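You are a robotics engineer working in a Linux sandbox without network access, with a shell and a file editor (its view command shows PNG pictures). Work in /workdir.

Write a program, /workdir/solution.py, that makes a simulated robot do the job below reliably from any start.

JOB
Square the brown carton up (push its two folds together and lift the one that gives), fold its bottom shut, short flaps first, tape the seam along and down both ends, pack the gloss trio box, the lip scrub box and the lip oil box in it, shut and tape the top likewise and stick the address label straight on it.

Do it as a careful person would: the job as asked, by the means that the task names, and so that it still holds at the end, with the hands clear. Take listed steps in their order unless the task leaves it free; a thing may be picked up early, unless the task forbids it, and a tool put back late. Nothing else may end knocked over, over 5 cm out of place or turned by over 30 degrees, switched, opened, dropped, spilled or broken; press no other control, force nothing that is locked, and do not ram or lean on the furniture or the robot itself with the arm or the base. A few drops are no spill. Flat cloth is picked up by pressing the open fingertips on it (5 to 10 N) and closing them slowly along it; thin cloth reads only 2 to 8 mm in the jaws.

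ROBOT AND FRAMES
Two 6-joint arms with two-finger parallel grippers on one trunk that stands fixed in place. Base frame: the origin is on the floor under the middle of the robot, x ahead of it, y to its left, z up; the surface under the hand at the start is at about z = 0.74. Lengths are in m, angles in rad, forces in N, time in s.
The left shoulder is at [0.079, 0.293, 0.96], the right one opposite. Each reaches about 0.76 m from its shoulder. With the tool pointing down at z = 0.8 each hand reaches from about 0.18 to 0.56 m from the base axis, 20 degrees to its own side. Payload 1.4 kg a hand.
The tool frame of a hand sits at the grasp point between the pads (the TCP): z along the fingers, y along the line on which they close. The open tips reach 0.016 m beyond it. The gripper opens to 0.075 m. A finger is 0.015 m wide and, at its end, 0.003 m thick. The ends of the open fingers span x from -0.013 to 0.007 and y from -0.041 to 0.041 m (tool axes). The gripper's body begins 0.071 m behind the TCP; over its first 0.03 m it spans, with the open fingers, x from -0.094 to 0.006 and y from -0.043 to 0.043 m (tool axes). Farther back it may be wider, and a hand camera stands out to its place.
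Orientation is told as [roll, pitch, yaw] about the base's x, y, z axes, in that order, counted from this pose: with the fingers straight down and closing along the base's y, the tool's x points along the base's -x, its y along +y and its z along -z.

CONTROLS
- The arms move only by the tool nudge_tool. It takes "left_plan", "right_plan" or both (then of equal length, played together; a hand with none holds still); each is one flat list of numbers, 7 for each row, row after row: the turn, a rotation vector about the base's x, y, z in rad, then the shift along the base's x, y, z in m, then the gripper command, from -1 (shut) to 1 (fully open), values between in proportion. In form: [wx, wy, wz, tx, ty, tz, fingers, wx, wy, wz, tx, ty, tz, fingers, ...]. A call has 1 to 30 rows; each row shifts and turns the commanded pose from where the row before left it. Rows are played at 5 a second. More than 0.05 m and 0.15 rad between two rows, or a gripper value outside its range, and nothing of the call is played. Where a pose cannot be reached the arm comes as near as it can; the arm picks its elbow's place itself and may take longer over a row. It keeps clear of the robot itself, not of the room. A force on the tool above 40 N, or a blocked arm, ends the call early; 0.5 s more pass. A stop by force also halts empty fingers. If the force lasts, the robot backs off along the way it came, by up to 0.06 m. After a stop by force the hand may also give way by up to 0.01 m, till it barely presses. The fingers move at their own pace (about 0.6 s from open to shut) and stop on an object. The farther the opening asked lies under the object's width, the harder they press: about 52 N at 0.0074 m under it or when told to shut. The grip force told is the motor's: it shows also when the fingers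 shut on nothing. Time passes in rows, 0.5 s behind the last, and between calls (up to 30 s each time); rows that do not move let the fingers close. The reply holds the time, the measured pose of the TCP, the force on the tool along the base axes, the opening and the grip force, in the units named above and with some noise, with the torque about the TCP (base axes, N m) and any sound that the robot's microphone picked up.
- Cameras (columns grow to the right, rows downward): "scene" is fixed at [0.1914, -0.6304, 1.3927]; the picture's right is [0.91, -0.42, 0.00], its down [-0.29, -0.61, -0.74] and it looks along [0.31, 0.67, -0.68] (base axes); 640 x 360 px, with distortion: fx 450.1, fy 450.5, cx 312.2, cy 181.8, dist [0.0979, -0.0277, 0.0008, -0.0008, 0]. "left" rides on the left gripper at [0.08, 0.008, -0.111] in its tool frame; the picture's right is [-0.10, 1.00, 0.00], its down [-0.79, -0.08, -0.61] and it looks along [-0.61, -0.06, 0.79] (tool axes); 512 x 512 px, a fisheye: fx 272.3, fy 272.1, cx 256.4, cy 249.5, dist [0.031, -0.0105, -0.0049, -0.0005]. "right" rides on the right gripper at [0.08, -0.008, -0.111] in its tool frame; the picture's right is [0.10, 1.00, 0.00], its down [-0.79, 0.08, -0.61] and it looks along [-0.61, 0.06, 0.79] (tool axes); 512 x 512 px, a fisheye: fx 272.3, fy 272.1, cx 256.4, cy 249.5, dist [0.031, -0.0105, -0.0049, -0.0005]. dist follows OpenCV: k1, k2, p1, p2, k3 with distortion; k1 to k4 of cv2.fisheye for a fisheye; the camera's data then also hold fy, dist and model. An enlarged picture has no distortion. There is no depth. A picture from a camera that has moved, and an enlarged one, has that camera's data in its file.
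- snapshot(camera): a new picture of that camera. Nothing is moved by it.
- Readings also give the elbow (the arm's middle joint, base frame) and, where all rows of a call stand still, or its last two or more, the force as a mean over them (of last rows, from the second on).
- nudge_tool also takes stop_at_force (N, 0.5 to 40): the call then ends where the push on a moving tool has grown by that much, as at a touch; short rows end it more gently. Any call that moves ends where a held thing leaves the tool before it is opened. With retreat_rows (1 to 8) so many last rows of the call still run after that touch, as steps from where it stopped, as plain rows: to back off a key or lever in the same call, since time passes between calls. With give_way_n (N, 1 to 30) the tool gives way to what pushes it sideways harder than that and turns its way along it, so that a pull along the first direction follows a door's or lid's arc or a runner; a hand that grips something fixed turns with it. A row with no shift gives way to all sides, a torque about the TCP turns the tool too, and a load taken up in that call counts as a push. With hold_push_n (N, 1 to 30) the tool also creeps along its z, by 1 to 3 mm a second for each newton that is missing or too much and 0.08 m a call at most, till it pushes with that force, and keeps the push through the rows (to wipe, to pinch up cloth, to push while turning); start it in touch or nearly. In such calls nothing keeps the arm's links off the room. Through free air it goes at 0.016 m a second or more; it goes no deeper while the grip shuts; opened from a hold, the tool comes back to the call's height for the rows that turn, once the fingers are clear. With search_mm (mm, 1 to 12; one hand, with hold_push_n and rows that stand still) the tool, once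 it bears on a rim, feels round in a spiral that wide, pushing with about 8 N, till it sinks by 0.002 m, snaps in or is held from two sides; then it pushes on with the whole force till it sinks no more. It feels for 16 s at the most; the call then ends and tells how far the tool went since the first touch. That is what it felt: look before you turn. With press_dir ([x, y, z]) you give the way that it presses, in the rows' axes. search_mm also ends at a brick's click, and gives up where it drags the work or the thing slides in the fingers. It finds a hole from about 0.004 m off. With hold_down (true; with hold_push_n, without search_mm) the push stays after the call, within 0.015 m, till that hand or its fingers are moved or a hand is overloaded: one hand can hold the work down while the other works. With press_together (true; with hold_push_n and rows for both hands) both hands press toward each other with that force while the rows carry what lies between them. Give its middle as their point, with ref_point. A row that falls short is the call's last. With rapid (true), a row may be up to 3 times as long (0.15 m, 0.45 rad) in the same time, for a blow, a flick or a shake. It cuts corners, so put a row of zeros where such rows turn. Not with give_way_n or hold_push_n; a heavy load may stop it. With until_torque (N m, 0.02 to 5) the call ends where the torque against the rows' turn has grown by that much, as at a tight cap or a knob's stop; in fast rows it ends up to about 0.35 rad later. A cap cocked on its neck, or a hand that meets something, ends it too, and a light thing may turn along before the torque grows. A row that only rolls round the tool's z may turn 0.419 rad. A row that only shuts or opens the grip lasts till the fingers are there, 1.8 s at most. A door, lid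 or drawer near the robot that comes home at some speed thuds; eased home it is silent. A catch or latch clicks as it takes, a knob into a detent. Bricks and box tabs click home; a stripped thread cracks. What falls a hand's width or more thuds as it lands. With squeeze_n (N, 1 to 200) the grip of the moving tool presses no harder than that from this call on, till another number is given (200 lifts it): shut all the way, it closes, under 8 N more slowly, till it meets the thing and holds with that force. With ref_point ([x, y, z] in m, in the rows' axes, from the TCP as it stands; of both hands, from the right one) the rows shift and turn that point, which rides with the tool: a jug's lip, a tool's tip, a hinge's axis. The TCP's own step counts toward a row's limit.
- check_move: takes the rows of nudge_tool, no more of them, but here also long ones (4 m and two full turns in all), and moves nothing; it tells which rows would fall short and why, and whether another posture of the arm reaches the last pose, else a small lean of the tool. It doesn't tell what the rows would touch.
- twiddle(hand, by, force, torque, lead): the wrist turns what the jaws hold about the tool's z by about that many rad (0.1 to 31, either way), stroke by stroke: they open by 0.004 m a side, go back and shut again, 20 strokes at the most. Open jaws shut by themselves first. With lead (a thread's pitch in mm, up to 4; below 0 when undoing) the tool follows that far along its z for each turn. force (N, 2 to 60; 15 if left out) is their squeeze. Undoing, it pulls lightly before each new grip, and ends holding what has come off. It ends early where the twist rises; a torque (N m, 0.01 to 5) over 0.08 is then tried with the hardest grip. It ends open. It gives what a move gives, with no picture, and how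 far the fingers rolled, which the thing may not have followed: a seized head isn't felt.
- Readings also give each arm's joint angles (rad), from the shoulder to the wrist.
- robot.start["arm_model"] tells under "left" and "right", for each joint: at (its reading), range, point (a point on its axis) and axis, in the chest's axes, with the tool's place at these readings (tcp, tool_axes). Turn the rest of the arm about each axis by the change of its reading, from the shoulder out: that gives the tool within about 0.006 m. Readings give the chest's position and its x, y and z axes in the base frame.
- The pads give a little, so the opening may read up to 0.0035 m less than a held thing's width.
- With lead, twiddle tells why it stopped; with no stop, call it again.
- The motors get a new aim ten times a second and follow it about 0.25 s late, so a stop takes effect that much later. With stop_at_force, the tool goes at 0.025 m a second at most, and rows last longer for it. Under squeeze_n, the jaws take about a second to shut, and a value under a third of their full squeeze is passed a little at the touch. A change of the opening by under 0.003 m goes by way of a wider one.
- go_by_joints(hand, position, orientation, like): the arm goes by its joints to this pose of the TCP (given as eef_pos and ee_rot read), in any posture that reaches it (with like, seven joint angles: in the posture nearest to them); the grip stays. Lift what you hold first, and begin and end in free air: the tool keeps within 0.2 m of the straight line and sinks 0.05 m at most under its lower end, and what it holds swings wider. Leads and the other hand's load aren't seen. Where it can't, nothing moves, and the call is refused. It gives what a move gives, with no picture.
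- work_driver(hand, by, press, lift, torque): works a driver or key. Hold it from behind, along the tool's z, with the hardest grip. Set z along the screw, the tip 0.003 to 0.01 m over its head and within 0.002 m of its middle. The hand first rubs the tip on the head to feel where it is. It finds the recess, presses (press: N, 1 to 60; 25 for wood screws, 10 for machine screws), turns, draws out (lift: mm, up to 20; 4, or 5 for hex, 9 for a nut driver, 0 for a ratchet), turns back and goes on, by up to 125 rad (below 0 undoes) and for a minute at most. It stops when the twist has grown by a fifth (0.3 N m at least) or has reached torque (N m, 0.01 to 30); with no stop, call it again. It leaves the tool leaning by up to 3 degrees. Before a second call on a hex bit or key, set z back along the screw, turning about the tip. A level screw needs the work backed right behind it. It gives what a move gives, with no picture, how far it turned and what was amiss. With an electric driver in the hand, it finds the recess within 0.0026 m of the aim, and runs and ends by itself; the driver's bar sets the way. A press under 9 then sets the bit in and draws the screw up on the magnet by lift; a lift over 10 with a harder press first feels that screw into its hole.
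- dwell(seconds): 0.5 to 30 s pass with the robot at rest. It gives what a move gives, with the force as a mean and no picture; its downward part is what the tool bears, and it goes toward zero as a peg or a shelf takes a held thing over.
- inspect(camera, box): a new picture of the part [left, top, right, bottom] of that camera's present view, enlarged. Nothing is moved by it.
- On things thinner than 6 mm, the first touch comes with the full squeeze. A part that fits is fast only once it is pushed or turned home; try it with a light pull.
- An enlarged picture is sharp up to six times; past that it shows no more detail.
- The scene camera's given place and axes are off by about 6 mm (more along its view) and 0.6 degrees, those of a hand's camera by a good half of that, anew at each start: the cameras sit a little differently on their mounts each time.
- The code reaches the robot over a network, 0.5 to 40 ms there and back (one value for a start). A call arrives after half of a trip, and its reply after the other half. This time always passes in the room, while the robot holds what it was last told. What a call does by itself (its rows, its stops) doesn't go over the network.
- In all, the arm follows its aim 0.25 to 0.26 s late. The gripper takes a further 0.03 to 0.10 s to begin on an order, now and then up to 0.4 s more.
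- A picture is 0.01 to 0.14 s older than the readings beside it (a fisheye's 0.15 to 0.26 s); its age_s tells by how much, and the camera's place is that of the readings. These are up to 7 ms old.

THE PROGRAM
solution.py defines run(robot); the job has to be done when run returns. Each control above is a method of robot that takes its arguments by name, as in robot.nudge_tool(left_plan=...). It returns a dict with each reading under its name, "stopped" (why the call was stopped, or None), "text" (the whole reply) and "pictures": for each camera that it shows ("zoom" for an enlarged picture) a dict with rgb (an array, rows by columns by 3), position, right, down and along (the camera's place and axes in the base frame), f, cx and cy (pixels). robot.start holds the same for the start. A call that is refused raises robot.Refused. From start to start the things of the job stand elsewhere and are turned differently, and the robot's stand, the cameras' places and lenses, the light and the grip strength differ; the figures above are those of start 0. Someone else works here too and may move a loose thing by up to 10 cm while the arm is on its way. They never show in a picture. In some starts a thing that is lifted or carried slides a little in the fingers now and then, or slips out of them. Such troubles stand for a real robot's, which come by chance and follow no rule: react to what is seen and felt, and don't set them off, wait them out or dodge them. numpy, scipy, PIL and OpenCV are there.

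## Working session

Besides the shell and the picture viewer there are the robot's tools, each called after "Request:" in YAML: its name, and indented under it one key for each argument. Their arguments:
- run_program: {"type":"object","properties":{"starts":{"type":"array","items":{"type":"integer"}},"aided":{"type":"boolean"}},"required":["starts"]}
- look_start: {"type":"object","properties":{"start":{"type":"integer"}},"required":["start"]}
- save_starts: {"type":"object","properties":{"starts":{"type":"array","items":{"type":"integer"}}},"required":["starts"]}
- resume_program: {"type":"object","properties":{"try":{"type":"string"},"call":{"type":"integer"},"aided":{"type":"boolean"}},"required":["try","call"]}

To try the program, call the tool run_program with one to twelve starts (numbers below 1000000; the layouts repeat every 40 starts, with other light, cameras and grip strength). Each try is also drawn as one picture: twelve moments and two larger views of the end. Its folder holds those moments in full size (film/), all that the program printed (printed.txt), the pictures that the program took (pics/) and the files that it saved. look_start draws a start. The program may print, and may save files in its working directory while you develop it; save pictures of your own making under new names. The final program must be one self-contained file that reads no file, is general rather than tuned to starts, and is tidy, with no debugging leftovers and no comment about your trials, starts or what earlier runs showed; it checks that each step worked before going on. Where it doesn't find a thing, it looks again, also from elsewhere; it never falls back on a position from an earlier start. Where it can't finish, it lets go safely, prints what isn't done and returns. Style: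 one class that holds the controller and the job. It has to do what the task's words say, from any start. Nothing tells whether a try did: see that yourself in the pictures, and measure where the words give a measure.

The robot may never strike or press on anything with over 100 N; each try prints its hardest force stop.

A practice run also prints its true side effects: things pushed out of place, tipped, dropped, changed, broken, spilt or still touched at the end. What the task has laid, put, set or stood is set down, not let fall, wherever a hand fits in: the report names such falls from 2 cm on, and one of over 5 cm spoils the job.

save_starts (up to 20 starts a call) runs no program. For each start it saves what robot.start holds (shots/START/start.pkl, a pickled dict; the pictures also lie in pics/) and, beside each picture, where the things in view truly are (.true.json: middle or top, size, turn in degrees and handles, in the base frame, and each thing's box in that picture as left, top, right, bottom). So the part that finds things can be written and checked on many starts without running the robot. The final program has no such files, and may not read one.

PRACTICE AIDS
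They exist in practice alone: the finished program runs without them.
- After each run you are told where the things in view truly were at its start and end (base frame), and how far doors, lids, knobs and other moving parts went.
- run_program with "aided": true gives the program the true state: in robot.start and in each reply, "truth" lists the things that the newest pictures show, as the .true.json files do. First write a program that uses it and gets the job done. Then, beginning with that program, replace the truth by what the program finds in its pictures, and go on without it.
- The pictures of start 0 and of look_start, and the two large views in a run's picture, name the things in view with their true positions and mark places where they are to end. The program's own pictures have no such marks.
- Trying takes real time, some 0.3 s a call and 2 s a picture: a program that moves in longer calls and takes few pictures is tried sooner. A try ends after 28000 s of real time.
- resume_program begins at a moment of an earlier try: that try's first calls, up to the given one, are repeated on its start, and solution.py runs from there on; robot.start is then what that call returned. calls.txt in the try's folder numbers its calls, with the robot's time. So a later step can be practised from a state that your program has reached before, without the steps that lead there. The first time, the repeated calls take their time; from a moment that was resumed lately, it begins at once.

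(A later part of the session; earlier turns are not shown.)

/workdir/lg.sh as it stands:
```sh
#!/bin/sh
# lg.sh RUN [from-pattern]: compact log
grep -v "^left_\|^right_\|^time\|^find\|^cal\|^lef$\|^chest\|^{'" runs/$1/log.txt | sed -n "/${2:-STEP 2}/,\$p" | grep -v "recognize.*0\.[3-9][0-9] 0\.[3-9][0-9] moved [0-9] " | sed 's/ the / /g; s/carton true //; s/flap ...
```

```bash
cd /workdir && cat src/e_job.py
```

```text
    # ------------------------------------------------------------ handling things

    def free_spot(self, wish, needs, margin, ignore=(), avoid=None, reach=1):
        """The place nearest to the wish, within the left arm's reach, where the balls `needs` find room on the table."""
        spots = at_height(wish, TABLE + .03) + square_grid(25, .01).reshape(-1, 3)
        centres, radii = spots[:, None] + needs[:, :3], needs[:, 3]
        gaps = [(box_gap(box, centres) - radii).min(1) for name, box in self.room.items()
                if not name.startswith(('table', *ignore))]
        gaps += [ball_gap((centres, radii), avoid)] if avoid else []
        lack = np.maximum(-np.min(gaps, 0), 0) + np.maximum(length((spots - ARMS['left'].root)[:, :2]) - reach, 0)
        return spots[np.argmin(length((spots - wish) * (2, 1, 0)) + 10 * lack + 99 * ~self.on_table(spots, margin))]

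    def ease_of(self, h, name, grasps, *goals):
        """How well the best of the grasps suits the thing where it lies and at the goals."""
        return self.rate(h, [lifts(grasp, self.room[name], *goals) for grasp in grasps], (name,)).max()

    def pick(self, h, name, grasps, *goals):
        """Takes the thing by the grasp that suits it best, also at the goals, and lifts it."""
        for _ in range(4):
            box = self.room[name]
            grasp = self.choose(h, grasps, lambda grasp: lifts(grasp, box, *goals), (name,))
            self.go(h, on(box, grasp, .07))
            moved_by = self.recognize(name, [self.snap(h)])
            if moved_by is None:
                self.locate(name, h)
            elif moved_by < .025:
                break
        else:
            raise Trouble(f'the {name} is not where it was seen')
        box = self.room[name]
        self.move({h: on(box, grasp, .04)})
        self.settle(h)
        self.move({h: on(box, grasp)}, .05)
        self.jaws(h, -1)
        if abs(self.width(h) + .002 - 2 * (HANDLE if name == 'tape gun' else box).half[1]) > .007:
            raise Trouble(f'the {name} is not in the jaws')
        self.hold(h, name, self.room.pop(name), grasp)
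        self.move({h: on(box, self.held[h].grasp, .06)}, .05)
        self.check_hold(h)

    def hold(self, h, name, origin, grasp):
        balls = balls_of(name)
        self.held[h] = Load(name, origin, grasp._replace(grip=-1),
                            np.c_[(balls[:, :3] - grasp.p) @ grasp.R, balls[:, 3]], GUN_WEIGHT if name == 'tape gun' else .6)

    def check_hold(self, h):
        if self.held[h] and self.width(h) < .01:
            (name, origin, grasp, _, _), (p, R) = self.held[h], self.pose(h)[:2]
            self.held[h] = None
            self.room[name] = Box(at_height(p - R @ grasp.R.T @ grasp.p, origin.c[2]), yawed(yaw_of(R @ grasp.R[0])), origin.half)
            raise Trouble(f'the {name} has slipped out of the jaws')

    def set_down(self, h, goal):
        """Lowers what is held from just over its place till it bears, and opens the jaws a little."""
        name, _, grasp, _, weight = self.held[h]
        self.check_hold(h)
        self.trim(h)
        self.move({h: on(goal, grasp, .02)}, .06)
        self.check_hold(h)
        if self.lag(h)[2] < -.014:
            raise Trouble(f'the {name} meets something on its way down')
        self.trim(h)
        self.move({h: [on(goal, grasp, -.004), on(goal, grasp, -.006, -EZ * weight)]}, .03, rest=2)
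        self.held[h], self.room[name] = None, goal
        self.target[h] = self.target[h]._replace(wrench=np.zeros(6))
        self.jaws(h, -1)
        self.jaws(h, opening(self.width(h) + (.03 if name == 'tape gun' else .013)))

    def put(self, h, goal):
        self.go(h, on(goal, self.held[h].grasp, .06), .6)
        self.set_down(h, goal)
        self.move({h: shifted(self.wanted(h), EZ * .07)})

    def slide(self, name, goal, holds, force):
        """Presses fingertips on the thing and draws it to the goal."""
        box = self.room[name]
        self.meet({h: finger_on(h, box, holds[h], .035) for h in holds})
        self.move({h: [finger_on(h, box, holds[h]), finger_on(h, box, holds[h], 0, -EZ * force)] for h in holds}, .04)
        for share in np.linspace(0, 1, int(apart(box, goal) / .05) + 2)[1:]:
            self.move({h: finger_on(h, between(box, goal, share), holds[h], 0, -EZ * force) for h in holds}, .06)
            for h in holds:
                self.trim(h, [EZ])
        self.move({h: [finger_on(h, goal, holds[h]), finger_on(h, goal, holds[h], .04)] for h in holds})
        self.room[name] = goal

    def rake(self, h, name):
        """Draws a thing that lies too far off toward the arm: a box by its top, the gun by its hub or its roll."""
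        box = self.room[name]
        ways = heading(yaw_of(HANDY[h] - box.c) + vec(0, 15, -15, 30, -30, 45, -45, 60, -60)[:, None])
        swept = corners(box) + ways[:, None, None] * np.linspace(.03, .1, 5)[:, None, None]
        gaps = [box_gap(solid, swept).min((1, 2)) for other, solid in self.room.items() if other not in (name, 'table')]
        way = ways[np.argmax(np.minimum(np.min(gaps, 0), .02) - np.arange(len(ways)) * .0008)]
        goal, back = box._replace(c=box.c + way * .09), -way @ box.R
        if name == 'tape gun':
            points, force = [ROLL + EZ * .025 + back * x for x in (.027, 0, -.036)], 9
        else:
            points, force = [back * .55 / np.abs(back / box.half).max() + EZ * box.half[2]], 3.5
        hold = self.choose(h, holds_at(points), lambda hold: [
            finger_on(h, box, hold, .035), finger_on(h, box, hold), finger_on(h, goal, hold)], (name,))
        self.slide(name, goal, {h: hold}, force)

    def shift_box(self, name, reach, avoid=None):
        """Carries a box to a free spot within that reach; one that cannot be grasped is only drawn nearer."""
        if self.ease_of('left', name, grasps_on(name, LEANING)) < .25:
            return self.rake('left', name)
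        spot = self.free_spot(HANDY['left'], np.array([[0, 0, 0, .07], [0, 0, .11, .105]]), .05, (name,), avoid, reach)
        self.pick('left', name, grasps_on(name, LEANING))
        grasp, azimuth = self.held['left'].grasp, yaw_of(spot - ARMS['left'].root)
        goals = [Box(at_height(spot, TABLE + THINGS[name].half[2]), yawed(azimuth + yaw + flip), THINGS[name].half)
                 for yaw in (0, 20, -20, 45, -45, 70, -70) for flip in symmetries(name)]
        self.put('left', self.choose('left', goals, lambda goal: [on(goal, grasp, .06), on(goal, grasp, .02)]))

    def park(self, name):
        """Sees to it that a box lies out of the carton's way."""
        for _ in range(5):
            if (box_gap(self.locate(name, 'left'), self.zone[0]) - self.zone[1]).min() > -.01:
                return
            self.shift_box(name, .56, self.zone)

    def fetch(self, name):
        """Takes a box from straight above, first bringing it to where that can be done."""
        for tries in range(6):
            self.locate(name, 'left')
            if self.ease_of('left', name, grasps_on(name, UPRIGHT)) > .4 - .07 * tries:
                return self.pick('left', name, grasps_on(name, UPRIGHT))
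            self.shift_box(name, .43)
        raise Trouble(f'the {name} does not come within reach')

    # ------------------------------------------------------------ getting ready

    def survey(self):
        """Finds the table and the things on it, and gauges the arms."""
        self.room = dict(FIXTURES, unseen=block((.6, 0, TABLE), (.45, 1, .1)))
        views = self.overview(GLANCES)
        self.gauge_wood(views)
        self.chart_room(views)
        self.find('flat carton', views)
        gauges = [view for h in HANDS for view in self.gauge(h, self.room['flat carton'].c, 8)]
        self.calibrate(gauges, True)
        views += gauges
        self.calibrate(views, False)
        self.chart_room(views)
        for name in (*BOXES, 'label feeder', 'tape gun'):
            self.find(name, views)
        del self.room['unseen']
        self.gun_home = self.locate('tape gun', 'right')
        self.rest('right')
        self.locate('label feeder', 'left')

    def make_room(self):
        """Chooses the places for the work and takes the boxes out of them."""
        loose, flat, feeder = (*BOXES, 'flat carton'), self.room['flat carton'], self.room['label feeder']
        way_to_label = feeder.c - feeder.R[:, 1] * vec(.1, .15, .2)[:, None], np.zeros(3)
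        for work, (wish, yaw, balls, margin, reach) in WORK.items():
            balls = np.c_[balls[:, :3] @ yawed(yaw).T, balls[:, 3]]
            wish = self.spots[wish].c if wish in WORK else vec(*wish, 0)
            spot = self.free_spot(wish, balls, margin, loose, way_to_label if work == 'long flaps' else None, reach)
            self.spots[work] = Box(at_height(spot, flat.c[2]), yawed(yaw), flat.half)
        zone = [(self.spots[work], WORK[work].balls) for work in WORK]
        zone += [(between(flat, self.spots['squaring'], share), FLAT_BALLS) for share in (.2, .4, .6, .8)]
        zone += [(self.spots['long flaps'], np.array([[0, .15, 0, .09]]))]
        self.zone = np.vstack([box.c + balls[:, :3] @ box.R.T for box, balls in zone]), np.hstack([balls[:, 3] for _, balls in zone])
        for name in sorted(BOXES, key=lambda name: length(self.room[name].c - ARMS['left'].root)):
            self.park(name)

    def lay_flat(self):
        """Slides the flat carton to its place, with a fold toward each hand."""
        for tries in range(5):
            flat, goal = self.locate('flat carton', *HANDS), self.spots['squaring']
            if apart(flat, goal) < .025 + .005 * tries:
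                return
            options = {h: holds_at([vec(k * x, y, .002) for x in (.16, .11, .06, -.06) for y in (0, -.09, .09)])
                       for h, k in zip(HANDS, (-1, 1))}
            places = [between(flat, goal, share) for share in (0, .5, 1)]
            holds = self.choose_pair(options, lambda h, hold: [finger_on(h, flat, hold, .035)]
                                     + [finger_on(h, box, hold) for box in places], ('flat carton',))
            self.slide('flat carton', goal, holds, 5)
        raise Trouble('the flat carton does not come to its place')

    # ------------------------------------------------------------ the carton

    def square(self):
        for _ in range(2):
            if self.carton is None or self.carton.skew > 8:
                self.open_tube()
        if abs(self.carton.skew) > 14:
            raise Trouble('the carton does not stay square')

    def open_tube(self):
        """Pushes the folds together, lifts the right one and holds the tube over-folded till it has set."""
        if self.carton and self.carton.skew > 80:
            c, R, _, _ = self.carton
            self.carton, self.room = None, {name: box for name, box in self.room.items() if not name.startswith('carton')}
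            self.room['flat carton'] = Box(at_height(c, TABLE + .007), yawed(yaw_of(R[:, 0])), THINGS['flat carton'].half)
        if self.carton is None:
            self.lay_flat()
            self.set_carton(lying(self.room['flat carton'], 88))
        u, w, start = self.carton.R[:, 0], -self.carton.R[:, 2], 90 - self.carton.skew
        base = at_height(self.carton.c - u * .08 * sin(self.carton.skew), TABLE) - w * .01
        level = {h: 0 for h in HANDS}

        def left(lean, out=0, lift=0, force=None):
            p = base - u * (.113 + out) + EZ * (lift + level['left'])
            return tip(p, turn(-w * lean * DEG) @ frame_zx(-EZ, -w), -1, force)

        def right(angle, lean, out=0, lift=0, force=None):
            p = base + u * (.114 + out) + mix(u, EZ, angle) * .16 + EZ * (lift + level['right'] - .003)
            return tip(p, turn(w * lean * DEG) @ frame_zx(-EZ, u), -1, force)

        def squeeze(push, angle, left_lean, right_lean):
            """Pushes the folds together; tells how much farther apart they stay than those of a tube at that angle."""
            way = unit(u * .22 + mix(u, EZ, angle) * .16)
            self.move({'left': left(left_lean, 0, 0, push * way - EZ * 3), 'right': right(angle, right_lean, 0, 0, -push * way)},
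                      .08, .4)
            return (self.lag('left') - self.lag('right')) @ way

        left_lean, right_lean = np.interp(start, (22, 93), (25, 42)), np.interp(start, (0, 75), (20, 0))
        flat = start < 8
        start = 0 if flat else start
        self.meet({'left': left(left_lean, .015, .04), 'right': right(start, right_lean, .018, .04)})
        self.move({'left': left(left_lean, .011, 0, -EZ * 2.5), 'right': right(start, right_lean, .015, 0, -EZ * 2.5 * flat)}, .04, rest=2)
        for h in HANDS if flat else ():
            level[h] = -self.lag(h)[2] + (.0005 if h == 'right' else 0)
        self.move({'right': right(start, right_lean, .015, .002)})
        base = base - u * .011
        self.move({'right': right(start, right_lean, -.002, .001, -u * 2)}, .04)
        if flat:
            gap = squeeze(15, 0, 25, 20)
            squeeze(15, 22, 25, 15)
            for push in (22, 26):
                if (give := gap - .0005 * (push - 17) - squeeze(push, 22, 25, 15)) > 0:
                    break
            else:
                squeeze(10, 0, 25, 20)
                squeeze(0, 0, 25, 20)
                raise Trouble('neither fold gives')
            if give > .04:
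                raise Trouble('a hand has slipped off its fold')
        for push, angle, left_lean, right_lean in ((9, 45, 30, 10), (6, 75, 35, 0), (5, 93, 42, 0)):
            if angle >= min(start, 93):
                squeeze(push, angle, left_lean, right_lean)
        force = 9 * mix(u, EZ, 70)
        self.move({'left': left(42, 0, 0, force - EZ * 3), 'right': right(97, 0, 0, 0, -force)}, .08)
        self.move({'left': [left(38, .03, .06), left(25, .12, .19)]})
        self.move({'right': [right(angle, 0, 0, 0, -7 * mix(u, EZ, steep)) for angle, steep in ((118, 75), (139, 80))]}, .06)
        self.wait(10)
        self.move({'right': [right(118, 0, 0, 0, -2 * mix(u, EZ, 75)), right(100, 0, .005), right(80, 0, .015),
                             right(80, 0, .03, .045)]}, .08)
        states = [lying(Box(base + w * .01 + u * .08, np.c_[u, w, EZ], None), skew) for skew in (0, 35, 62, 87)]
        self.set_carton(states[0])
        self.see_carton(states[1:], skew=10)

    def lead_carton(self, goal):
        """Pinches one of the upper long flaps and leads the carton to the goal.

        One that lies is stood on its end; to spare the wrist, its flap is bent up at first.
        """
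        start, lies, paths = self.carton, self.carton.R[2, 2] < .5, []
        for bend in (20, 35, 50) if lies else (0,):
            stages = [(start, 0, .012 * sin(bend)), (start, bend / 2, 0), (start, bend, 0)]
            stages += [(settled(between(start, goal, share)), max(bend - 90 * share, 0), .005 + .02 * lies * min(2 * share, 1))
                       for share in np.linspace(.1, 1, 7)] + [(goal, 0, 0), (goal, 0, .05)]
< truncated lines 264-541 >
...far along the seam from its middle and over the carton's top, the gun's nose pitched down."""
        ahead, grasp = -self.carton.R[:, 0], self.held['right'].grasp
        nose, up = -mix(ahead, EZ, pitch), mix(EZ, -ahead, pitch)
        return tip(self.carton.c + ahead * along + EZ * (TOP + over), np.c_[nose, up, np.cross(nose, up)] @ grasp.R, -1,
                   force, (ROLLER - grasp.p) @ grasp.R)

    def beside_gun(self, options, way_of, places):
        """The option for the left hand that leaves most room for the gun at these places."""
        return self.choose_pair({'left': options, 'right': [None]}, lambda h, option: [
            way_of(option) if h == 'left' else self.gun_way(*place) for place in places], ('carton',))['left']

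    def hold_long_flaps(self):
        """Presses both long flaps shut with the open left hand, near the seam's far end."""
        u, f, _ = self.carton.R.T
        p = self.carton.c + EZ * TOP - u * .06
        R = self.beside_gun([frame_zy(mix(-EZ, u, lean), f * k) for lean in (40, 35, 45, 30) for k in (1, -1)],
                            lambda R: tip(p + EZ * .004, R, .3), [(-.07, .012, 76), (-.025, .012, 80)])
        self.arrive('left', tip(p + EZ * .075, R, 1))
        hold = tip(p + EZ * .004, R, .3, -EZ * 16)
        self.move({'left': [tip(p + EZ * .045, R, 1), tip(p + EZ * .025, R, .6, -EZ * 10), hold]}, .03)
        if self.lag('left')[2] < -.014:
            raise Trouble('the long flaps do not go down')
        self.set_flaps('long', 90)
        return hold

    def hold_beside_seam(self):
        """Takes the left hand off the seam's far end and sets it beside the part that is taped."""
        u, f, _ = self.carton.R.T
        self.move({'left': [shifted(self.wanted('left'), shift) for shift in (-u * .01, EZ * .03 - u * .045)]}, .05)
        p = self.carton.c + EZ * TOP + f * .06 + u * .03
        R = self.beside_gun(fan(u * .5 - f * .5 - EZ, f), lambda R: poke(p, R, -EZ),
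                            [(-.025, .012, 80), (.03, .012, 62), (.07, .012, 47), (.113, .012, 40), (.125, -.05, 50)])
        self.arrive('left', poke(p + EZ * .03, R, -EZ))
        hold = poke(p, R, -EZ, -EZ * 10)
        self.move({'left': [poke(p, R, -EZ), hold]}, .04)
        return hold

    def roll_on(self, hold, along, over, pitch, push=None, pull=0):
        """One step with the gun, pushing against the carton and pulling on the tape; tells where the roller has got to."""
        ahead = -self.carton.R[:, 0]
        force = np.zeros(3) + pull + (0 if push is None else push)
        way = self.gun_way(along, over, pitch, force)
        self.move({'right': way, 'left': hold._replace(force=hold.force - ahead * max(force @ ahead, force @ ahead / 2))}, .04, .3)
        self.check_hold('right')
        lag = self.lag('right', way.at)
        if length(lag) > .045:
            raise Trouble('the tape gun is held up')
        self.trim('right', [] if push is None else [unit(push)], way.at)
        return along - lag @ ahead, over - lag[2]

    def lay_tape(self):
        """Rolls the tape up one end, along the seam and down the other end, and cuts it."""
        ahead, hold = -self.carton.R[:, 0], self.hold_long_flaps()
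        for along in (-.165, -.15, -.138):
            self.roll_on(hold, along, -.043, 72)
        wall = self.roll_on(hold, -.1255, -.043, 72, ahead * 7)[0]
        for over, push in ((-.033, 7), (-.023, 7), (-.013, 7), (-.003, 4)):
            self.roll_on(hold, wall, over, 72, ahead * push, EZ * 1.2)
        for past in (.021, .025, .03):
            self.roll_on(hold, wall, .01, 72, ahead, EZ * 2)
            self.roll_on(hold, wall + .004, .02, 72, None, EZ + ahead * .5)
            self.roll_on(hold, wall + past - .004, .018, 72, None, ahead)
            if self.roll_on(hold, wall + past, .012, 72, -EZ * 5, ahead * 1.5)[1] > 0:
                break
            self.roll_on(hold, wall, -.003, 72, ahead * 2, EZ * 1.2)
        else:
            raise Trouble('the roller does not get over the edge of the carton')
        for along, pitch in ((-.097, 74), (-.083, 75), (-.065, 77), (-.045, 79), (-.025, 80)):
            self.roll_on(hold, along + wall + .1255, .012, pitch, -EZ * 7, ahead * 1.5)
        hold = self.hold_beside_seam()
        for along, pitch in ((0, 72), (.028, 63), (.05, 54), (.07, 47), (.09, 42)):
            along, top = self.roll_on(hold, along + wall + .1255, .012, pitch, -EZ * 7, ahead * 1.5)
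        for aim in np.arange(along + .006, wall + .265, .006):
            along, over = self.roll_on(hold, aim, top, 40, -EZ * np.interp(aim - wall, (.235, .26), (5, 7)), ahead * 1.5)
            if over < top - .009:
                break
        self.heard, least = '', along - .015
        for depth in (.024, .036, .048, .06):
            along, over = self.roll_on(hold, max(along, least), min(top - depth, over), 40, -ahead * 5, -EZ)
        for pitch in (48, 56, 64, 72):
            if 'snap' not in self.heard:
                along, over = self.roll_on(hold, along, top - .06, pitch, -ahead * 3, -EZ)
        if 'snap' not in self.heard:
            raise Trouble('the tape is not cut')
        self.bias['right'] = np.zeros(6)
        self.move({'right': self.gun_way(along + .022, top - .058, 48)}, .06)
        self.move({'left': [self.wanted('left'), shifted(self.wanted('left'), EZ * .04)]})
        self.set_flaps('short', 90)
        self.rest('left')
        self.move({'right': [self.gun_way(along + .035, top - .045, 48), self.gun_way(along + .035, .05, 55)]}, .08)

    def tape(self):
        """Tapes the upper end, once more if the tape has gaps, and lays the gun down."""
        passes = 0
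        while self.carton.flaps[0, 2:].min() < 72 or not self.is_taped():
            if passes == 3:
                if self.carton.flaps[0, 2:].min() < 72:
                    raise Trouble('the tape does not hold the flaps')
                print('Not done: the tape has gaps.')
                break
            passes += 1
            self.rest('left')
            self.take_gun()
            self.go('right', self.gun_way(-.18, -.03, 72), .6)
            self.see_gun_in_hand()
            self.move({'right': self.gun_way(-.175, -.036, 72)}, .04)
            self.settle('right')
            self.lay_tape()
            self.put('right', self.held['right'].origin)
            self.see_carton([self.carton._replace(flaps=vec(STAGES[-2], self.carton.flaps[1]))], flaps=(.1, .1, 6, 6))
        self.set_flaps('long', 90)
        if not passes:
            self.put_gun_back()

    # ------------------------------------------------------------ packing and labelling

    def stow(self, name, grasp, off=None):
        """Lays the box that is held in the carton, or takes up one that lies `off` beside its place there and sets it right.

        The hand passes the flaps' rim with its broad palm first, then with its camera.
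        """
        (c, R, _, _), across = self.carton, STOWAGE[name][0]
        lean_axis, rim = np.cross(unit(at_height(c - ARMS['left'].root, 0)), EZ), c[2] + .05 + FLAP

        def path(option):
            last = on(stowed(self.carton, name, option[1]), grasp, .02)
            return [Way(at_height(last.p + last.R[:, 0] * ahead - R[:, 1] * across * inward, max(rim + height, last.p[2])),
                        turn(lean_axis * option[0] * share * DEG) @ last.R, grasp.grip)
                    for height, ahead, inward, share in ((.055, .01, .5, 1), (-.02, .02, .5, .5), (-.075, .02, .5, 0),
                                                         (-.088, -.008, .3, 0), (-.125, -.008, 0, 0))]

        option = self.choose('left', list(product((0, 10, 20, 30), symmetries(name))), path, ('carton', name))
        ways, goal = path(option), stowed(self.carton, name, option[1])
        self.arrive('left', ways[0], .6)
        self.check_hold('left')
        try:
            self.move({'left': ways[1:3]}, .08)
            if self.lag('left')[2] < -.014:
                raise Trouble('the hand meets the rim of the carton')
            self.trim('left')
            self.move({'left': ways[3:]}, .06)
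            if off is not None:
                box = goal._replace(c=goal.c + off)
                for lift, speed in ((.022, .06), (-.002, .03)):
                    self.trim('left')
                    self.move({'left': on(box, grasp, lift)}, speed)
                self.jaws('left', -1)
                self.hold('left', name, box, grasp)
            self.set_down('left', goal)
        finally:
            ways = [way._replace(grip=None) for way in (*ways, on(goal, grasp, .02))]
            self.move({'left': [way for way in ways[:0:-1] if way.p[2] > self.pose('left').p[2]] + ways[:1]})

    def pack(self, name):
        """Lays a box in the carton; the one on top has to lie in the middle, so that the short flaps can pass it."""
        if length(self.room[name].c - self.carton.c) > .15 or self.see_packed(name) is None:
            self.place_carton('packing')
            self.rest('right')
            self.fetch(name)
            self.stow(name, self.held['left'].grasp)
        for tries in range(3):
            self.see_carton()
            if (off := self.see_packed(name)) is None:
                raise Trouble(f'the {name} is not seen in the carton')
            if tries == 2 or abs(off @ self.carton.R[:, 0] + .001) < .005:
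                break
            self.stow(name, grasps_on(name, (0,))[0]._replace(grip=opening(2 * THINGS[name].half[1] + .015)), off)
        del self.room[name]

    def label(self):
        """Takes the label off its feeder by the free end, lays it on the carton's top and presses it down."""
        self.rest('right')
        feeder = self.locate('label feeder', 'left')

        def pinch(R, back, lift=0, grip=0):
            return tip(feeder.c + feeder.R @ (LABEL.c - EY * (.043 + back)) + EZ * lift, feeder.R @ R, grip)

        def lay(R, angle, lift=0):
            edge = place.c + place.R[:, 0] * .057
            return tip(edge + mix(-place.R[:, 0], EZ, angle) * .1 + EZ * lift, place.R @ yawed(-90) @ R, -1)

        place = Box(self.carton.c + self.carton.R @ vec(0, .032, TOP), self.carton.R, THINGS['label'].half)
        R = self.choose('left', [frame_zy(mix(EY, -EZ, pitch), EZ * k) for pitch in (27, 22, 33) for k in (1, -1)],
                        lambda R: [pinch(R, .04), pinch(R, 0), pinch(R, 0, .09), lay(R, 42, .05), lay(R, 5)],
                        ('label feeder', 'carton upper'))
        self.go('left', pinch(R, .045))
        self.move({'left': pinch(R, .03)}, .04)
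        self.settle('left')
        self.move({'left': [pinch(R, 0), pinch(R, -.002, .007, -.5)]}, .03)
        self.jaws('left', -1)
        self.move({'left': [pinch(R, -back, lift, -1) for back, lift in ((.003, .02), (.01, .05), (.02, .09), (0, .15))]}, .04)
        self.move({'left': lay(R, 42, .06)}, .08, .4)
        self.settle('left')
        for angle, lift in ((42, .015), (36, 0), (20, 0), (5, 0)):
            self.move({'left': lay(R, angle, lift)}, .03)
            self.trim('left', [] if lift else [EZ])
        u, f, _ = place.R.T
        Q = self.choose('right', fan(f * .5 - u * .3 - EZ, f), lambda Q: [
            poke(place.c + u * along + EZ * lift, Q, -EZ) for along, lift in ((.01, .04), (.01, 0), (.04, 0))], ('carton upper',))

        def dab(along, across):
            p = place.c + u * along + f * across
            return [poke(p + EZ * .02, Q, -EZ), poke(p, Q, -EZ), poke(p, Q, -EZ, -EZ * 6)]

        self.arrive('right', shifted(dab(.01, 0)[0], EZ * .02))
        self.move({'right': dab(.01, 0)}, .04)
        self.jaws('left', -.7)
        self.move({'left': [shifted(self.wanted('left'), shift) for shift in (-u * .03, EZ * .04 - u * .06)]}, .03)
        self.rest('left')
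        last = dab(.01, 0)
        for spot in ((.042, .02), (.042, -.02), (-.012, -.02), (-.012, .02), (-.043, .02), (-.043, -.02)):
            self.move({'right': last[1::-1] + dab(*spot)}, .06, rest=2)
            last = dab(*spot)
        self.move({'right': last[1::-1] + [shifted(last[0], EZ * .03)]})
        self.check_label(place)

    def check_label(self, place):
        self.room['label'] = place
        for h in ('right', 'left', 'right'):
            off = self.recognize('label', [self.look(h, corners(place), (0, 40), ['label'])])
            if off is not None and abs(wrap(yaw_of(self.room['label'].R[:, 0] @ place.R), 180)) < 5:
                return
        if off is None:
            raise Trouble('the label is not seen on the carton')
        print('Not done: the label does not lie straight.')

    # ------------------------------------------------------------ the job

    def steps(self):
        def shut(end):
            return [(f"fold the {end}'s short flaps", self.fold_short_flaps), (f"fold the {end}'s long flaps", self.fold_long_flaps),
                    (f'tape the {end}', self.tape)]

        return [('find the things', self.survey), ('make room', self.make_room), ('square the carton up', self.square),
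                ('stand the carton bottom up', self.stand_up), *shut('bottom'),
                ('turn the carton over', self.turn_over),
                *[(f'pack the {name}', lambda name=name: self.pack(name)) for name in BOXES], *shut('top'),
                ('put the tape gun back', self.put_gun_back), ('stick the label on', self.label)]

    def withdraw(self):
        """Backs the hands off, puts back what they hold and brings them to rest."""
        for h in HANDS:
            with suppress(Trouble):
                self.check_hold(h)
            self.stay(h, -1 if self.held[h] else opening(self.width(h) + .012))
            p, R = self.pose(h)[:2]
            with suppress(Trouble):
                self.jaws(h, self.target[h].grip)
                if self.clearance(h, self.target[h].q, ignore=('arm',)) < .02:
                    self.move({h: Way(p + EZ * .04 - R[:, 2] * .03, R)}, .06)
        for h in sorted(HANDS, key=lambda h: bool(self.held[h])):
            with suppress(Trouble):
                if self.held[h]:
                    self.put(h, self.held[h].origin)
                self.rest(h)

    def attempt(self, name, step):
        for _ in range(4):
            try:
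                step()
                return True
            except (Trouble, ValueError, self.robot.Refused) as trouble:
                print(f'Trying to {name}: {trouble}.')
            self.withdraw()
            if any(self.held.values()):
                break
            if self.carton:
                with suppress(Trouble):
                    self.see_carton([self.carton._replace(flaps=vec(stage, self.carton.flaps[1])) for stage in STAGES], 6, 12)
        return False

    def work(self):
        steps = self.steps()
        while steps and self.attempt(*steps[0]):
            steps.pop(0)
        self.withdraw()
        if steps:
            print('Not done:', '; '.join(name for name, _ in steps))


def run(robot):
    Packer(robot).work()
```

```bash
cd /workdir && sed -n 250,545p src/e_job.py
```

```text
        states = [lying(Box(base + w * .01 + u * .08, np.c_[u, w, EZ], None), skew) for skew in (0, 35, 62, 87)]
        self.set_carton(states[0])
        self.see_carton(states[1:], skew=10)

    def lead_carton(self, goal):
        """Pinches one of the upper long flaps and leads the carton to the goal.

        One that lies is stood on its end; to spare the wrist, its flap is bent up at first.
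        """
        start, lies, paths = self.carton, self.carton.R[2, 2] < .5, []
        for bend in (20, 35, 50) if lies else (0,):
            stages = [(start, 0, .012 * sin(bend)), (start, bend / 2, 0), (start, bend, 0)]
            stages += [(settled(between(start, goal, share)), max(bend - 90 * share, 0), .005 + .02 * lies * min(2 * share, 1))
                       for share in np.linspace(.1, 1, 7)] + [(goal, 0, 0), (goal, 0, .05)]
            for first, half, bent, *rest in zip(*[[on(state, grasp, lift) for grasp in flap_pinches(state, angle)]
                                                  for state, angle, lift in stages]):
                first, half = first._replace(R=bent.R), half._replace(R=bent.R)
                paths.append([shifted(first, start.R[:, 2] * .032), first, half, bent, *rest])
        scores = np.array([np.minimum(self.rate(h, [ways[:2] for ways in paths], ('arm',), .006), self.rate(h, paths, ('carton', 'arm')))
                           - np.linspace(0, .3, len(paths)) + .2 * (h == 'left' and not lies) for h in HANDS])
        if scores.max() < -.35:
            raise Trouble('the hands find no way to lead the carton')
        hand, best = np.unravel_index(scores.argmax(), scores.shape)
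        h, ways = HANDS[hand], [way._replace(grip=None) for way in paths[best]]
        self.rest(OTHER[h])
        self.arrive(h, paths[best][0])
        if length(self.lag(h)) > .014:
            raise Trouble('the hand does not get to the flap')
        self.move({h: ways[1:3]}, .06)
        self.move({h: ways[3]._replace(grip=-1)}, .04, rest=4)
        self.move({h: [way._replace(force=EZ * lies) for way in ways[4:-2]]}, .08, .4)
        self.trim(h, [EZ])
        self.move({h: ways[-2]}, .04)
        self.jaws(h, 0)
        self.move({h: ways[-1]})
        self.set_carton(goal)
        self.see_carton([start] if lies else [start, between(start, goal, .5)], skew=2 if start.flaps.max() > 60 else 6)

    def place_carton(self, work):
        """Sees to it that the carton stands at the place for that work."""
        for _ in range(5):
            goal = settled(self.carton._replace(c=self.spots[work].c, R=self.spots[work].R))
            if apart(*[Box(carton.c, carton.R, vec(.11, .08, 0)) for carton in (self.carton, goal)]) < .025:
                return
            self.lead_carton(goal)
        raise Trouble('the carton does not come to its place')

    def stand_up(self):
        if self.carton.R[2, 2] < .5 and self.carton.skew > 14:
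            self.square()
        self.place_carton('short flaps')

    def roll_path(self, axis, most, after, h, grasp):
        """One hand's waypoints for a quarter turn of the carton about the axis, which runs from left to right.

        The hand turns along by `most`. The fingertips bear beside the carton's middle, toward the side that is to come up,
        so that its weight helps it round.
        """
        before, (lean, flip, pitch) = self.carton, grasp
        swing = wrap(yaw_of(after.R @ (axis @ before.R)) - yaw_of(axis))

        def way(angle, out=0, lift=0, push=0):
            across = heading(yaw_of(axis) + swing * angle / 90)
            inward, front = across if h == 'left' else -across, np.cross(EZ, across)
            height = (before.c[2] - TABLE) * cos(angle) + (after.c[2] - TABLE) * sin(angle)
            middle = at_height(before.c + (after.c - before.c) * angle / 90, TABLE + height + lift)
            ahead = mix(front, -EZ, pitch + min(angle, most))
            R = frame_zx(mix(inward, ahead, lean), -ahead * flip)
            p = middle - mix(front, -EZ, angle) * .022 - mix(EZ, front, angle) * BOARD - inward * (.08 + BOARD + out)
            return poke(p, R, inward, push * inward)._replace(grip=.1)

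        return ([way(0, .04, .02), way(0, .015), way(0), way(0, push=7)]
                + [way(angle, 0, .025, 7) for angle in range(0, 91, 15)] + [way(90, 0, .002, 7), way(90), way(90, .035)])

    def roll(self):
        """Takes the carton by its long walls between both hands and tips it forward by a quarter turn."""
        axis, options, plans = -self.carton.R[:, 1] * np.sign(self.carton.R[1, 1]), {}, []
        for h in HANDS:
            grasps = list(product((40, 47, 33, 54), (1, -1), (25, 15, 35, 5, 45, 55, 65)))
            scores = self.rate(h, [self.roll_path(axis, 0, self.carton, h, grasp)[2:3] for grasp in grasps], ('arm',), .01)
            options[h] = [grasp for grasp, score in zip(grasps, scores) if score > min(.4, scores.max() - .2)]
        for most, yaw, spot in product((90, 77, 64), (-106, -112, -100), (self.spots['short flaps'], self.spots['long flaps'])):
            states = [settled(self.carton._replace(c=spot.c, R=yawed(yaw - yaw_of(axis)) @ turn(-axis * angle * DEG) @ self.carton.R))
                      for angle in (90, 0, 180)]
            path = partial(self.roll_path, axis, most, states[0])
            score, grasps = self.rate_pair(options, path, ('carton',))
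            plans.append((score - (90 - most) * .005, grasps, path, states))
            if score > .25:
                break
        score, grasps, path, states = max(plans, key=lambda plan: plan[0])
        if score < -.4:
            raise Trouble('the hands find no way to turn the carton')
        paths = {h: path(h, grasps[h]) for h in HANDS}
        self.meet({h: paths[h][0] for h in HANDS})
        self.move({h: paths[h][1] for h in HANDS})
        self.settle(*HANDS)
        for first, last, speed in ((2, 4, .04), (4, 12, .15), (12, 14, .06)):
            self.move({h: paths[h][first:last] for h in HANDS}, speed, .7)
        self.set_carton(faced_up(states[0]))
        self.see_carton([faced_up(state) for state in states[1:]])

    def turn_over(self):
        """Gives the carton quarter turns till it stands on its taped end."""
        for _ in range(5):
            if self.carton.R[2, 2] > .5 and self.carton.flaps[1].min() > 60:
                return self.spread_long_flaps()
            self.roll()
        raise Trouble('the carton does not turn over')

    def flap_point(self, kind, h, angle, out, radius):
        """A point that far outside the inner face of the upper flap on that hand's side; a radius below 0 is on its wall."""
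        inward, face = self.flap_axes(kind, h, angle)
        half, height = (.11, .0465) if kind == 'short' else (.08, .05)
        return self.carton.c + EZ * height - inward * half + mix(EZ, inward, angle) * radius - face * out

    def flap_way(self, kind, h, R, angle, out=0, force=None, radius=.064):
        """Shut fingers on the outside of that flap."""
        return poke(self.flap_point(kind, h, angle, BOARD + out, radius), R, self.flap_axes(kind, h, angle)[1], force)

    def flap_axes(self, kind, h, angle):
        """The way into the carton from that flap's wall, and the way in which the flap folds at that angle."""
        inward = (self.carton.R[:, 0] if kind == 'short' else -self.carton.R[:, 1]) * (1 if h == 'left' else -1)
        return inward, mix(inward, -EZ, angle)

    def set_flaps(self, kind, angle, hands=HANDS):
        flaps = self.carton.flaps.copy()
        flaps[0, [FLAP_OF[kind][h] for h in hands]] = angle
        self.set_carton(self.carton._replace(flaps=flaps))

    def fold_pair(self, kind, usual):
        """Folds two flaps down one after the other, while the other hand backs the opposite wall; tells whether they went."""
        upright = [h for h in ('right', 'left') if self.carton.flaps[0, FLAP_OF[kind][h]] < 38]
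        if not upright:
            return True

        def push(h, R, *where):
            return self.flap_way(kind, h, R, *where)

        def back(h, R, out=0, force=None):
            return push(h, R, 0, out, force, -.02)

        def ready(h, R):
            return push(h, R, min(self.carton.flaps[0, FLAP_OF[kind][h]] + 6, 0), .025)

        def path(h, R):
            work, wait = [ready(h, R), push(h, R, 0), push(h, R, 90)], [back(h, R, .025)] + [back(h, R, .005)] * 2
            return work + wait if h == 'right' else wait + work

        options = {}
        for h in HANDS:
            inward = self.flap_axes(kind, h, 0)[0]
            along = np.cross(EZ, inward)
            away = along * np.sign(along @ (self.carton.c - ARMS[h].root))
            options[h] = [R for k in (0, .6, 1.2) for R in fan(inward * .9 + away * k - EZ, along, (13,), (0, 180, 30, -30, 150, 210))]
        Rs = self.choose_pair(options, path, ('carton upper ' + kind,))
        self.meet({h: ready(h, Rs[h]) if h == upright[0] else back(h, Rs[h], .025) for h in HANDS})
        for h in upright:
            other, R, size, angle = OTHER[h], Rs[h], usual, -6
            self.move({h: ready(h, R), other: back(other, Rs[other], .025)})
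            self.settle(*HANDS)
            bias = dict(self.bias)
            self.move({h: push(h, R, 0), other: back(other, Rs[other])}, .06)
            for rounds in range(1, 10):
                aim = min(angle + 20, 90)
                inward, face = self.flap_axes(kind, h, aim)
                force = size * (face - mix(EZ, inward, aim) * .15 * cos(aim))
                self.move({h: push(h, R, aim, 0, force), other: back(other, Rs[other], 0, -inward * (force @ inward))}, .05)
                lag = (self.lag(h) - inward * (self.lag(other) @ inward)) @ face
                size, angle = np.clip(size + 150 * lag, usual * .5, usual * 1.6), np.clip(aim - lag / .064 / DEG, 0, aim + 5)
                if aim == 90 and angle > 79 or angle < 8 * (rounds - 2):
                    break
                self.trim(h, [face])
                self.trim(other, [inward])
            self.wait(4 if angle > 70 else .5)
            self.bias = bias
            back_off = [push(h, R, 65, 0, size * .3 * self.flap_axes(kind, h, 65)[1]), push(h, R, 40, .005)] if angle > 40 else []
            back_off += [push(h, R, 15 * (angle > 15), .02, None, .07), push(h, R, 0, .025)]
            self.move({h: back_off, other: [back(other, Rs[other])] * (len(back_off) - 1) + [back(other, Rs[other], .025)]}, .08)
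            if angle < 70:
                return False
            self.set_flaps(kind, 50, [h])
        return True

    def spread_long_flaps(self):
        """Bends both long flaps a little outward, since one that leans inward locks the short flaps."""
        def pull(h, R, angle, out=0, size=0, radius=.064):
            face = self.flap_axes('long', h, angle)[1]
            return poke(self.flap_point('long', h, angle, -out, radius), R, -face, -size * face)

        def path(h, R):
            return [pull(h, R, 0, .025, 0, .11), pull(h, R, 0, .025), pull(h, R, -30)]

        u = self.carton.R[:, 0]
        options = {h: [R for lean in (0, 15, 30, 42) for R in fan(
            mix(-EZ, u * np.sign(u @ (self.carton.c - ARMS[h].root)), lean), u, (10,), (0, 180, 30, -30, 150, 210))] for h in HANDS}
        Rs = self.choose_pair(options, path, ('carton upper long',))
        self.meet({h: path(h, Rs[h])[0] for h in HANDS})
        self.move({h: [pull(h, Rs[h], 0, .025), pull(h, Rs[h], 0), pull(h, Rs[h], -15, 0, 4.5), pull(h, Rs[h], -30, 0, 7)]
                   for h in HANDS}, .05)
        self.wait(3)
        self.move({h: [pull(h, Rs[h], -15, 0, 2)] + path(h, Rs[h])[1::-1] for h in HANDS}, .06)
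        self.set_flaps('long', -8)
        self.see_carton()

    def sink_short_flaps(self):
        """Presses both short flaps far into the carton, so that they spring back no farther than level."""
        def push(h, option, angle, out=0, force=None):
            steeper = np.cross(self.flap_axes('short', h, 0)[0], -EZ) * np.interp(angle, (110, 160), (0, 13)) * DEG
            way = self.flap_way('short', h, turn(steeper) @ option[0], angle, out, force, .062)
            return shifted(way, self.carton.R[:, 1] * option[1])

        options, sizes = {}, {h: 6 for h in HANDS}
        for h in HANDS:
            inward = self.flap_axes('short', h, 0)[0]
            options[h] = list(product(fan(mix(-EZ, inward, 22) + self.carton.R[:, 1] * .1, -inward, (10,)), (0, -.035)))
        chosen = self.choose_pair(options, lambda h, option: [push(h, option, angle) for angle in (20, 90, 115, 140, 155)],
                                  ('carton upper short',), .01)
        self.meet({h: push(h, chosen[h], 30, .02) for h in HANDS})
        for angle in (45, 60, 75, 90, 105, 120, 135, 147, 158):
            faces = {h: self.flap_axes('short', h, angle)[1] for h in HANDS}
            share = min((angle - 45) / 40, 1)
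            self.move({h: push(h, chosen[h], angle, 0, share * sizes[h] * faces[h]) for h in HANDS}, .04)
            for h in HANDS:
                sizes[h] = np.clip(sizes[h] + 200 * share * self.lag(h) @ faces[h], 3, 12)
                self.trim(h, [faces[h]])
        self.wait(10)
        self.move({h: [push(h, chosen[h], angle, out, size * self.flap_axes('short', h, angle)[1]) for angle, out, size in
                       ((135, 0, 4), (112, 0, 2), (85, 0, 0), (50, .02, 0), (20, .03, 0))] for h in HANDS}, .07)
        self.set_flaps('short', 90)

    def fold_short_flaps(self):
        if self.carton.flaps[0, 2:].max() > 6 or abs(self.carton.skew) > 9:
            self.place_carton('long flaps')
            self.spread_long_flaps()
        self.place_carton('short flaps')
        if not self.fold_pair('short', 6):
            self.see_carton()
            self.place_carton('long flaps')
            self.spread_long_flaps()
            raise Trouble('a short flap does not go down')
        for _ in range(2):
            self.sink_short_flaps()
            self.see_carton(flaps=(10, 10, 3, 3))
            if self.carton.flaps[0, :2].min() > 86:
                return
        if self.carton.flaps[0, :2].min() < 78:
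            raise Trouble('the short flaps do not stay down')

    def fold_long_flaps(self):
        if self.carton.flaps[0, 2:].max() < 20:
            if self.carton.flaps[0, :2].min() < 78:
                self.fold_short_flaps()
            self.place_carton('long flaps')
        if not self.fold_pair('long', 9):
            raise Trouble('a long flap does not go down')
        self.see_carton(flaps=(3, 3, 10, 10))
        if self.carton.flaps[0, 2:].min() < 38:
            raise Trouble('the long flaps spring back too far')

    # ------------------------------------------------------------ taping

    def shift_gun(self, *goals):
        """Carries the gun to a goal, else to where it can be taken either way round; out of reach, it is drawn nearer."""
        gun, root, grasps = self.room['tape gun'], ARMS['right'].root, gun_grasps(1) + gun_grasps(-1)
        azimuth = yaw_of(gun.c - root) - 6
        R = yawed(azimuth + 78)
        wish = root + heading(azimuth) * min(length((gun.c - root)[:2]), .41) + R[:, 0] * .045
        spot = self.free_spot(wish, np.c_[GUN_BALLS[:, :3] @ R.T, GUN_BALLS[:, 3] + .03], .07, ('tape gun',))
        for goal in (*goals, Box(at_height(spot, gun.c[2]), R, gun.half)):
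            if self.ease_of('right', 'tape gun', grasps, goal) > 0:
                self.pick('right', 'tape gun', grasps, goal)
                return self.put('right', goal)
        self.rake('right', 'tape gun')

    def take_gun(self):
        """Takes the gun as it is held for taping, first moving it on the table if that grasp is out of reach."""
        for tries in range(6):
            self.locate('tape gun', 'right')
            if self.ease_of('right', 'tape gun', gun_grasps(-1)) > (.1 if tries else .3):
                return self.pick('right', 'tape gun', gun_grasps(-1))
            self.shift_gun()
        raise Trouble('the tape gun does not come within reach')

    def put_gun_back(self):
        for _ in range(7):
            if apart(self.locate('tape gun', 'right'), self.gun_home) < .03:
                return self.rest('right')
            self.shift_gun(self.gun_home)
        raise Trouble('the tape gun does not come back to its place')

    def gun_way(self, along, over, pitch, force=None):
        """The roller that far along the seam from its middle and over the carton's top, the gun's nose pitched down."""
        ahead, grasp = -self.carton.R[:, 0], self.held['right'].grasp
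        nose, up = -mix(ahead, EZ, pitch), mix(EZ, -ahead, pitch)
        return tip(self.carton.c + ahead * along + EZ * (TOP + over), np.c_[nose, up, np.cross(nose, up)] @ grasp.R, -1,
                   force, (ROLLER - grasp.p) @ grasp.R)
```

```bash
cd /workdir && for s in 292 299 281; do echo == $s; ./lg.sh 059_start$s "STEP 1" 170 | grep -v "^recognize\|^fit" | head -60; done
```

```text
== 292
S1 85 t174
  #29 recognize tape gun 0.64 0.45 moved 19 err 4,2 0.5 at 399,-546 32 locate:1203
   dist 0.419
   slide tape gun 503,-606,769 [('23,33,25', (10, 45))]
  #30 recognize tape gun 0.66 0.46 moved 46 err 5,3 -0.1 at 503,-615 19 locate:1203
   dist 0.541
   slide tape gun 601,-678,769 [('19,30,25', (38, 90))]
   dist 0.664
S2 126 t263
   slide tape gun 538,-615,769 [('47,-16,25', (48, 90))]
stopped 134 slide:2331<rake:1426<shift_gun:1847 stopped in row 11 (right hand): arm was blocked (hand on something
stopped 135 slide:2331<rake:1426<shift_gun:1847 stopped in row 3 (right hand): arm was blocked (hand on something 
  #34 recognize tape gun 0.67 0.48 moved 10 err 1,1 -0.6 at 541,-619 21 locate:1203
  #36 recognize tape gun 0.57 0.51 moved 10 err 2,4 0.4 at 418,-561 5 locate:1203
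S3 162 t344
  #37 recognize lip scrub box 0.71 0.57 moved 11 err -2,1 0.4 at 371,295 -130 locate:1203
  #41 recognize lip oil box 0.42 0.55 moved 11 err 2,3 -0.6 at 530,294 -121 locate:1203
S4 187 t390
   slide flat carton 330,-210,747 [('-160,0,2', (25, 0)), ('160,0,2', (10, 0))]
  #45 recognize flat carton 0.73 0.23 moved 16 err 1,-1 0.3 at 343,-202 -90 locate:1203
  #47 345,-125,823 u-2,-100,0 skew 5 0,0,0,0/0,0,0,0 | guess off -2,13,0 0,0,1 | fit 0.47/4 err 2,-2,0 0,0,0 1 2,2,-1,1 open_tube:1577
S5 232 t493
  #51 382,-129,823 u-11,-99,0 skew 7 0,0,0,0/0,0,0,0 | guess off -22,19,47 5,90,5 | fit 0.55/4 err 5,-3,2 0,0,0 -1 1,-1,1,-2 lead_carton:1611
  #53 347,-98,871 u1,-100,0 skew 12 0,0,-6,0/0,0,0,2 | guess off 13,-12,-1 0,0,-1 | fit 0.57/2 err 3,-2,-1 0,0,1 -0 -1,-1,-1,-1 lead_carton:1611
S6 266 t580
END call 270 t595
== 299
S1 84 t166
   dist 0.423
   slide tape gun 507,-607,769 [('25,33,25', (10, 45))]
  #30 recognize tape gun 0.63 0.45 moved 24 err 7,0 0.1 at 520,-617 32 locate:1203
   dist 0.558
   slide tape gun 623,-677,769 [('24,33,25', (38, 90))]
   dist 0.678
S2 121 t245
   slide tape gun 557,-613,769 [('42,-17,25', (48, 90))]
stopped 126 slide:2331<rake:1426<shift_gun:1847 stopped in row 11 (right hand): arm was blocked (hand on something
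stopped 127 slide:2331<rake:1426<shift_gun:1847 stopped in row 3 (right hand): arm was blocked (hand on something 
  #33 recognize tape gun 0.61 0.46 moved 24 err 3,4 -0.4 at 562,-621 38 locate:1203
   slide tape gun 498,-557,769 [('39,-18,25', (38, 0))]
  #34 recognize tape gun 0.57 0.43 moved 53 err 0,-1 3.0 at 502,-574 50 locate:1203
  #35 recognize tape gun 0.61 0.44 moved 10 err 2,0 0.2 at 504,-573 47 locate:1203
   slide tape gun 416,-593,769 [('58,-6,25', (10, 90))]
  #38 recognize tape gun 0.63 0.41 moved 10 err 4,2 1.7 at 477,-599 13 locate:1203
S3 173 t361
  #40 recognize lip scrub box 0.48 0.25 moved 14 err 2,5 -0.3 at 537,328 -77 locate:1203
  #41 recognize lip oil box 0.43 0.45 moved 19 err 2,2 -0.5 at 579,203 -171 locate:1203
S4 182 t374
   slide flat carton 360,-140,747 [('-160,0,2', (10, 0)), ('160,0,2', (10, 0))]
  #47 366,-72,823 u-1,-100,0 skew 7 0,0,0,0/0,0,0,0 | guess off -3,21,1 0,0,1 | fit 0.46/4 err 0,1,0 0,0,0 0 1,3,2,0 open_tube:1577
S5 224 t473
  #51 347,-48,823 u-15,-99,0 skew 8 0,0,-15,1/0,-1,0,1 | guess off 23,-2,47 7,90,7 | fit 0.48/4 err 0,2,0 0,0,0 0 0,1,12,0 lead_carton:1611
  #55 322,-70,821 u3,-100,0 skew 16 1,0,-16,1/0,1,0,1 | guess off 48,20,49 -1,90,-1 | fit 0.50/4 err 3,0,0 0,0,0 -1 1,-1,1,1 lead_carton:1611
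  #57 365,-61,871 u1,-100,0 skew 11 1,0,-16,1/0,1,0,2 | guess off 5,11,-1 0,0,-1 | fit 0.53/2 err 5,1,-1 0,0,0 -0 0,-2,-2,1 lead_carton:1611
S6 279 t611
END call 283 t626
== 281
S1 85 t164
  #29 recognize tape gun 0.70 0.47 moved 11 err 4,2 -0.0 at 429,-570 41 locate:1203
   dist 0.457
   slide tape gun 532,-631,769 [('27,35,25', (10, 90))]
  #30 recognize tape gun 0.69 0.46 moved 14 err 2,0 0.7 at 541,-638 42 locate:1203
   dist 0.588
   slide tape gun 628,-691,769 [('28,35,25', (38, 90))]
   dist 0.69
S2 122 t242
   slide tape gun 584,-614,769 [('31,-17,25', (57, 45))]
stopped 128 slide:2331<rake:1426<shift_gun:1847 stopped in row 11 (right hand): arm was blocked (hand on something
stopped 129 slide:2331<rake:1426<shift_gun:1847 stopped in row 4 (right hand): arm was blocked (hand on something 
  #33 recognize tape gun 0.61 0.47 moved 22 err 1,0 0.1 at 589,-622 45 locate:1203
   slide tape gun 504,-652,769 [('60,-3,25', (38, 45))]
   slide tape gun 418,-650,769 [('54,-11,25', (25, 45))]
  #35 recognize tape gun 0.61 0.44 moved 17 err 2,-2 0.2 at 428,-650 49 locate:1203
stopped 164 shift_gun:1845<put_gun_back:1862<logged:2304 stopped in row 11 (right hand): held thing left tool; comm
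STOP pick:1364<shift_gun:1845 324.5 stopped in row 11 (right hand): held thing left tool; commanded pose is now measured one
TROUBLE T a move was stopped (stopped in row 11 (right hand): held thing left tool; commanded pose is now measured one) ['put_gun_back:1862', 'shift_gun:1845', 'pick:1364
  #37 recognize tape gun 0.59 0.44 moved 19 err -1,0 0.1 at 440,-666 48 locate:1203
   slide tape gun 401,-585,769 [('26,-16,25', (10, 90))]
  #38 recognize tape gun 0.64 0.42 moved 21 err 0,1 0.0 at 403,-589 54 locate:1203
  #40 recognize tape gun 0.69 0.48 moved 10 err 3,-2 -0.0 at 512,-571 -6 locate:1203
S3 197 t398
  #41 recognize lip scrub box 0.50 0.34 moved 12 err 1,-2 -0.9 at 487,241 -57 locate:1203
TROUBLE T gloss trio box is not in jaws ['make_room:1490', 'park:1444', 'shift_box:1433', 'pick:1362']
  #45 recognize gloss trio box 0.56 0.59 moved 84 err -1,-3 -0.7 at 393,115 -20 locate:1203
  #49 recognize lip oil box 0.39 0.51 moved 18 err -1,3 -0.0 at 531,357 -99 locate:1203
S4 242 t474
   slide flat carton 410,-140,747 [('-160,0,2', (25, 0)), ('160,0,2', (25, 0))]
  #53 recognize flat carton 0.80 0.33 moved 35 err -3,1 0.6 at 423,-158 -87 locate:1203
   slide flat carton 410,-140,747 [('-160,0,2', (10, 0)), ('160,0,2', (10, 0))]
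  #55 recognize flat carton 0.71 0.32 moved 11 err -2,-2 -0.0 at 416,-146 -91 locate:1203
  #57 425,-77,823 u-1,-100,0 skew 8 0,0,0,0/0,0,0,0 | guess off -8,22,1 0,0,0 | fit 0.50/4 err -2,0,0 0,0,0 -1 -1,2,0,2 open_tube:1577
S5 299 t605
SHORT 306 place_carton:1619<stand_up:1625<logged:2304 left row 1 (row 1: arm can't take that pose from this posture; short by 0.0 m and 0.105 rad)
stopped 307 place_carton:1619<stand_up:1625<logged:2304 stopped in row 3 (left hand): force on tool passed its limit a
STOP lead_carton:1608<place_carton:1619 638.5 stopped in row 3 (left hand): force on tool passed its limit at 40 N (the readings are from after stop); commanded pose is n
TROUBLE T a move was stopped (stopped in row 3 (left hand): force on tool passed its limit at 40 N (the readings are from after stop); commanded pose is now measured one)
TROUBLE T right arm cannot reach its place ['stand_up:1625', 'place_carton:1619', 'lead_carton:1600', 'arrive:976', 'go:947']
TROUBLE T hands find no way to lead carton ['stand_up:1625', 'place_carton:1619', 'lead_carton:1596']
TROUBLE T hands find no way to lead carton ['stand_up:1625', 'place_carton:1619', 'lead_carton:1596']
END call 424 t1281
```

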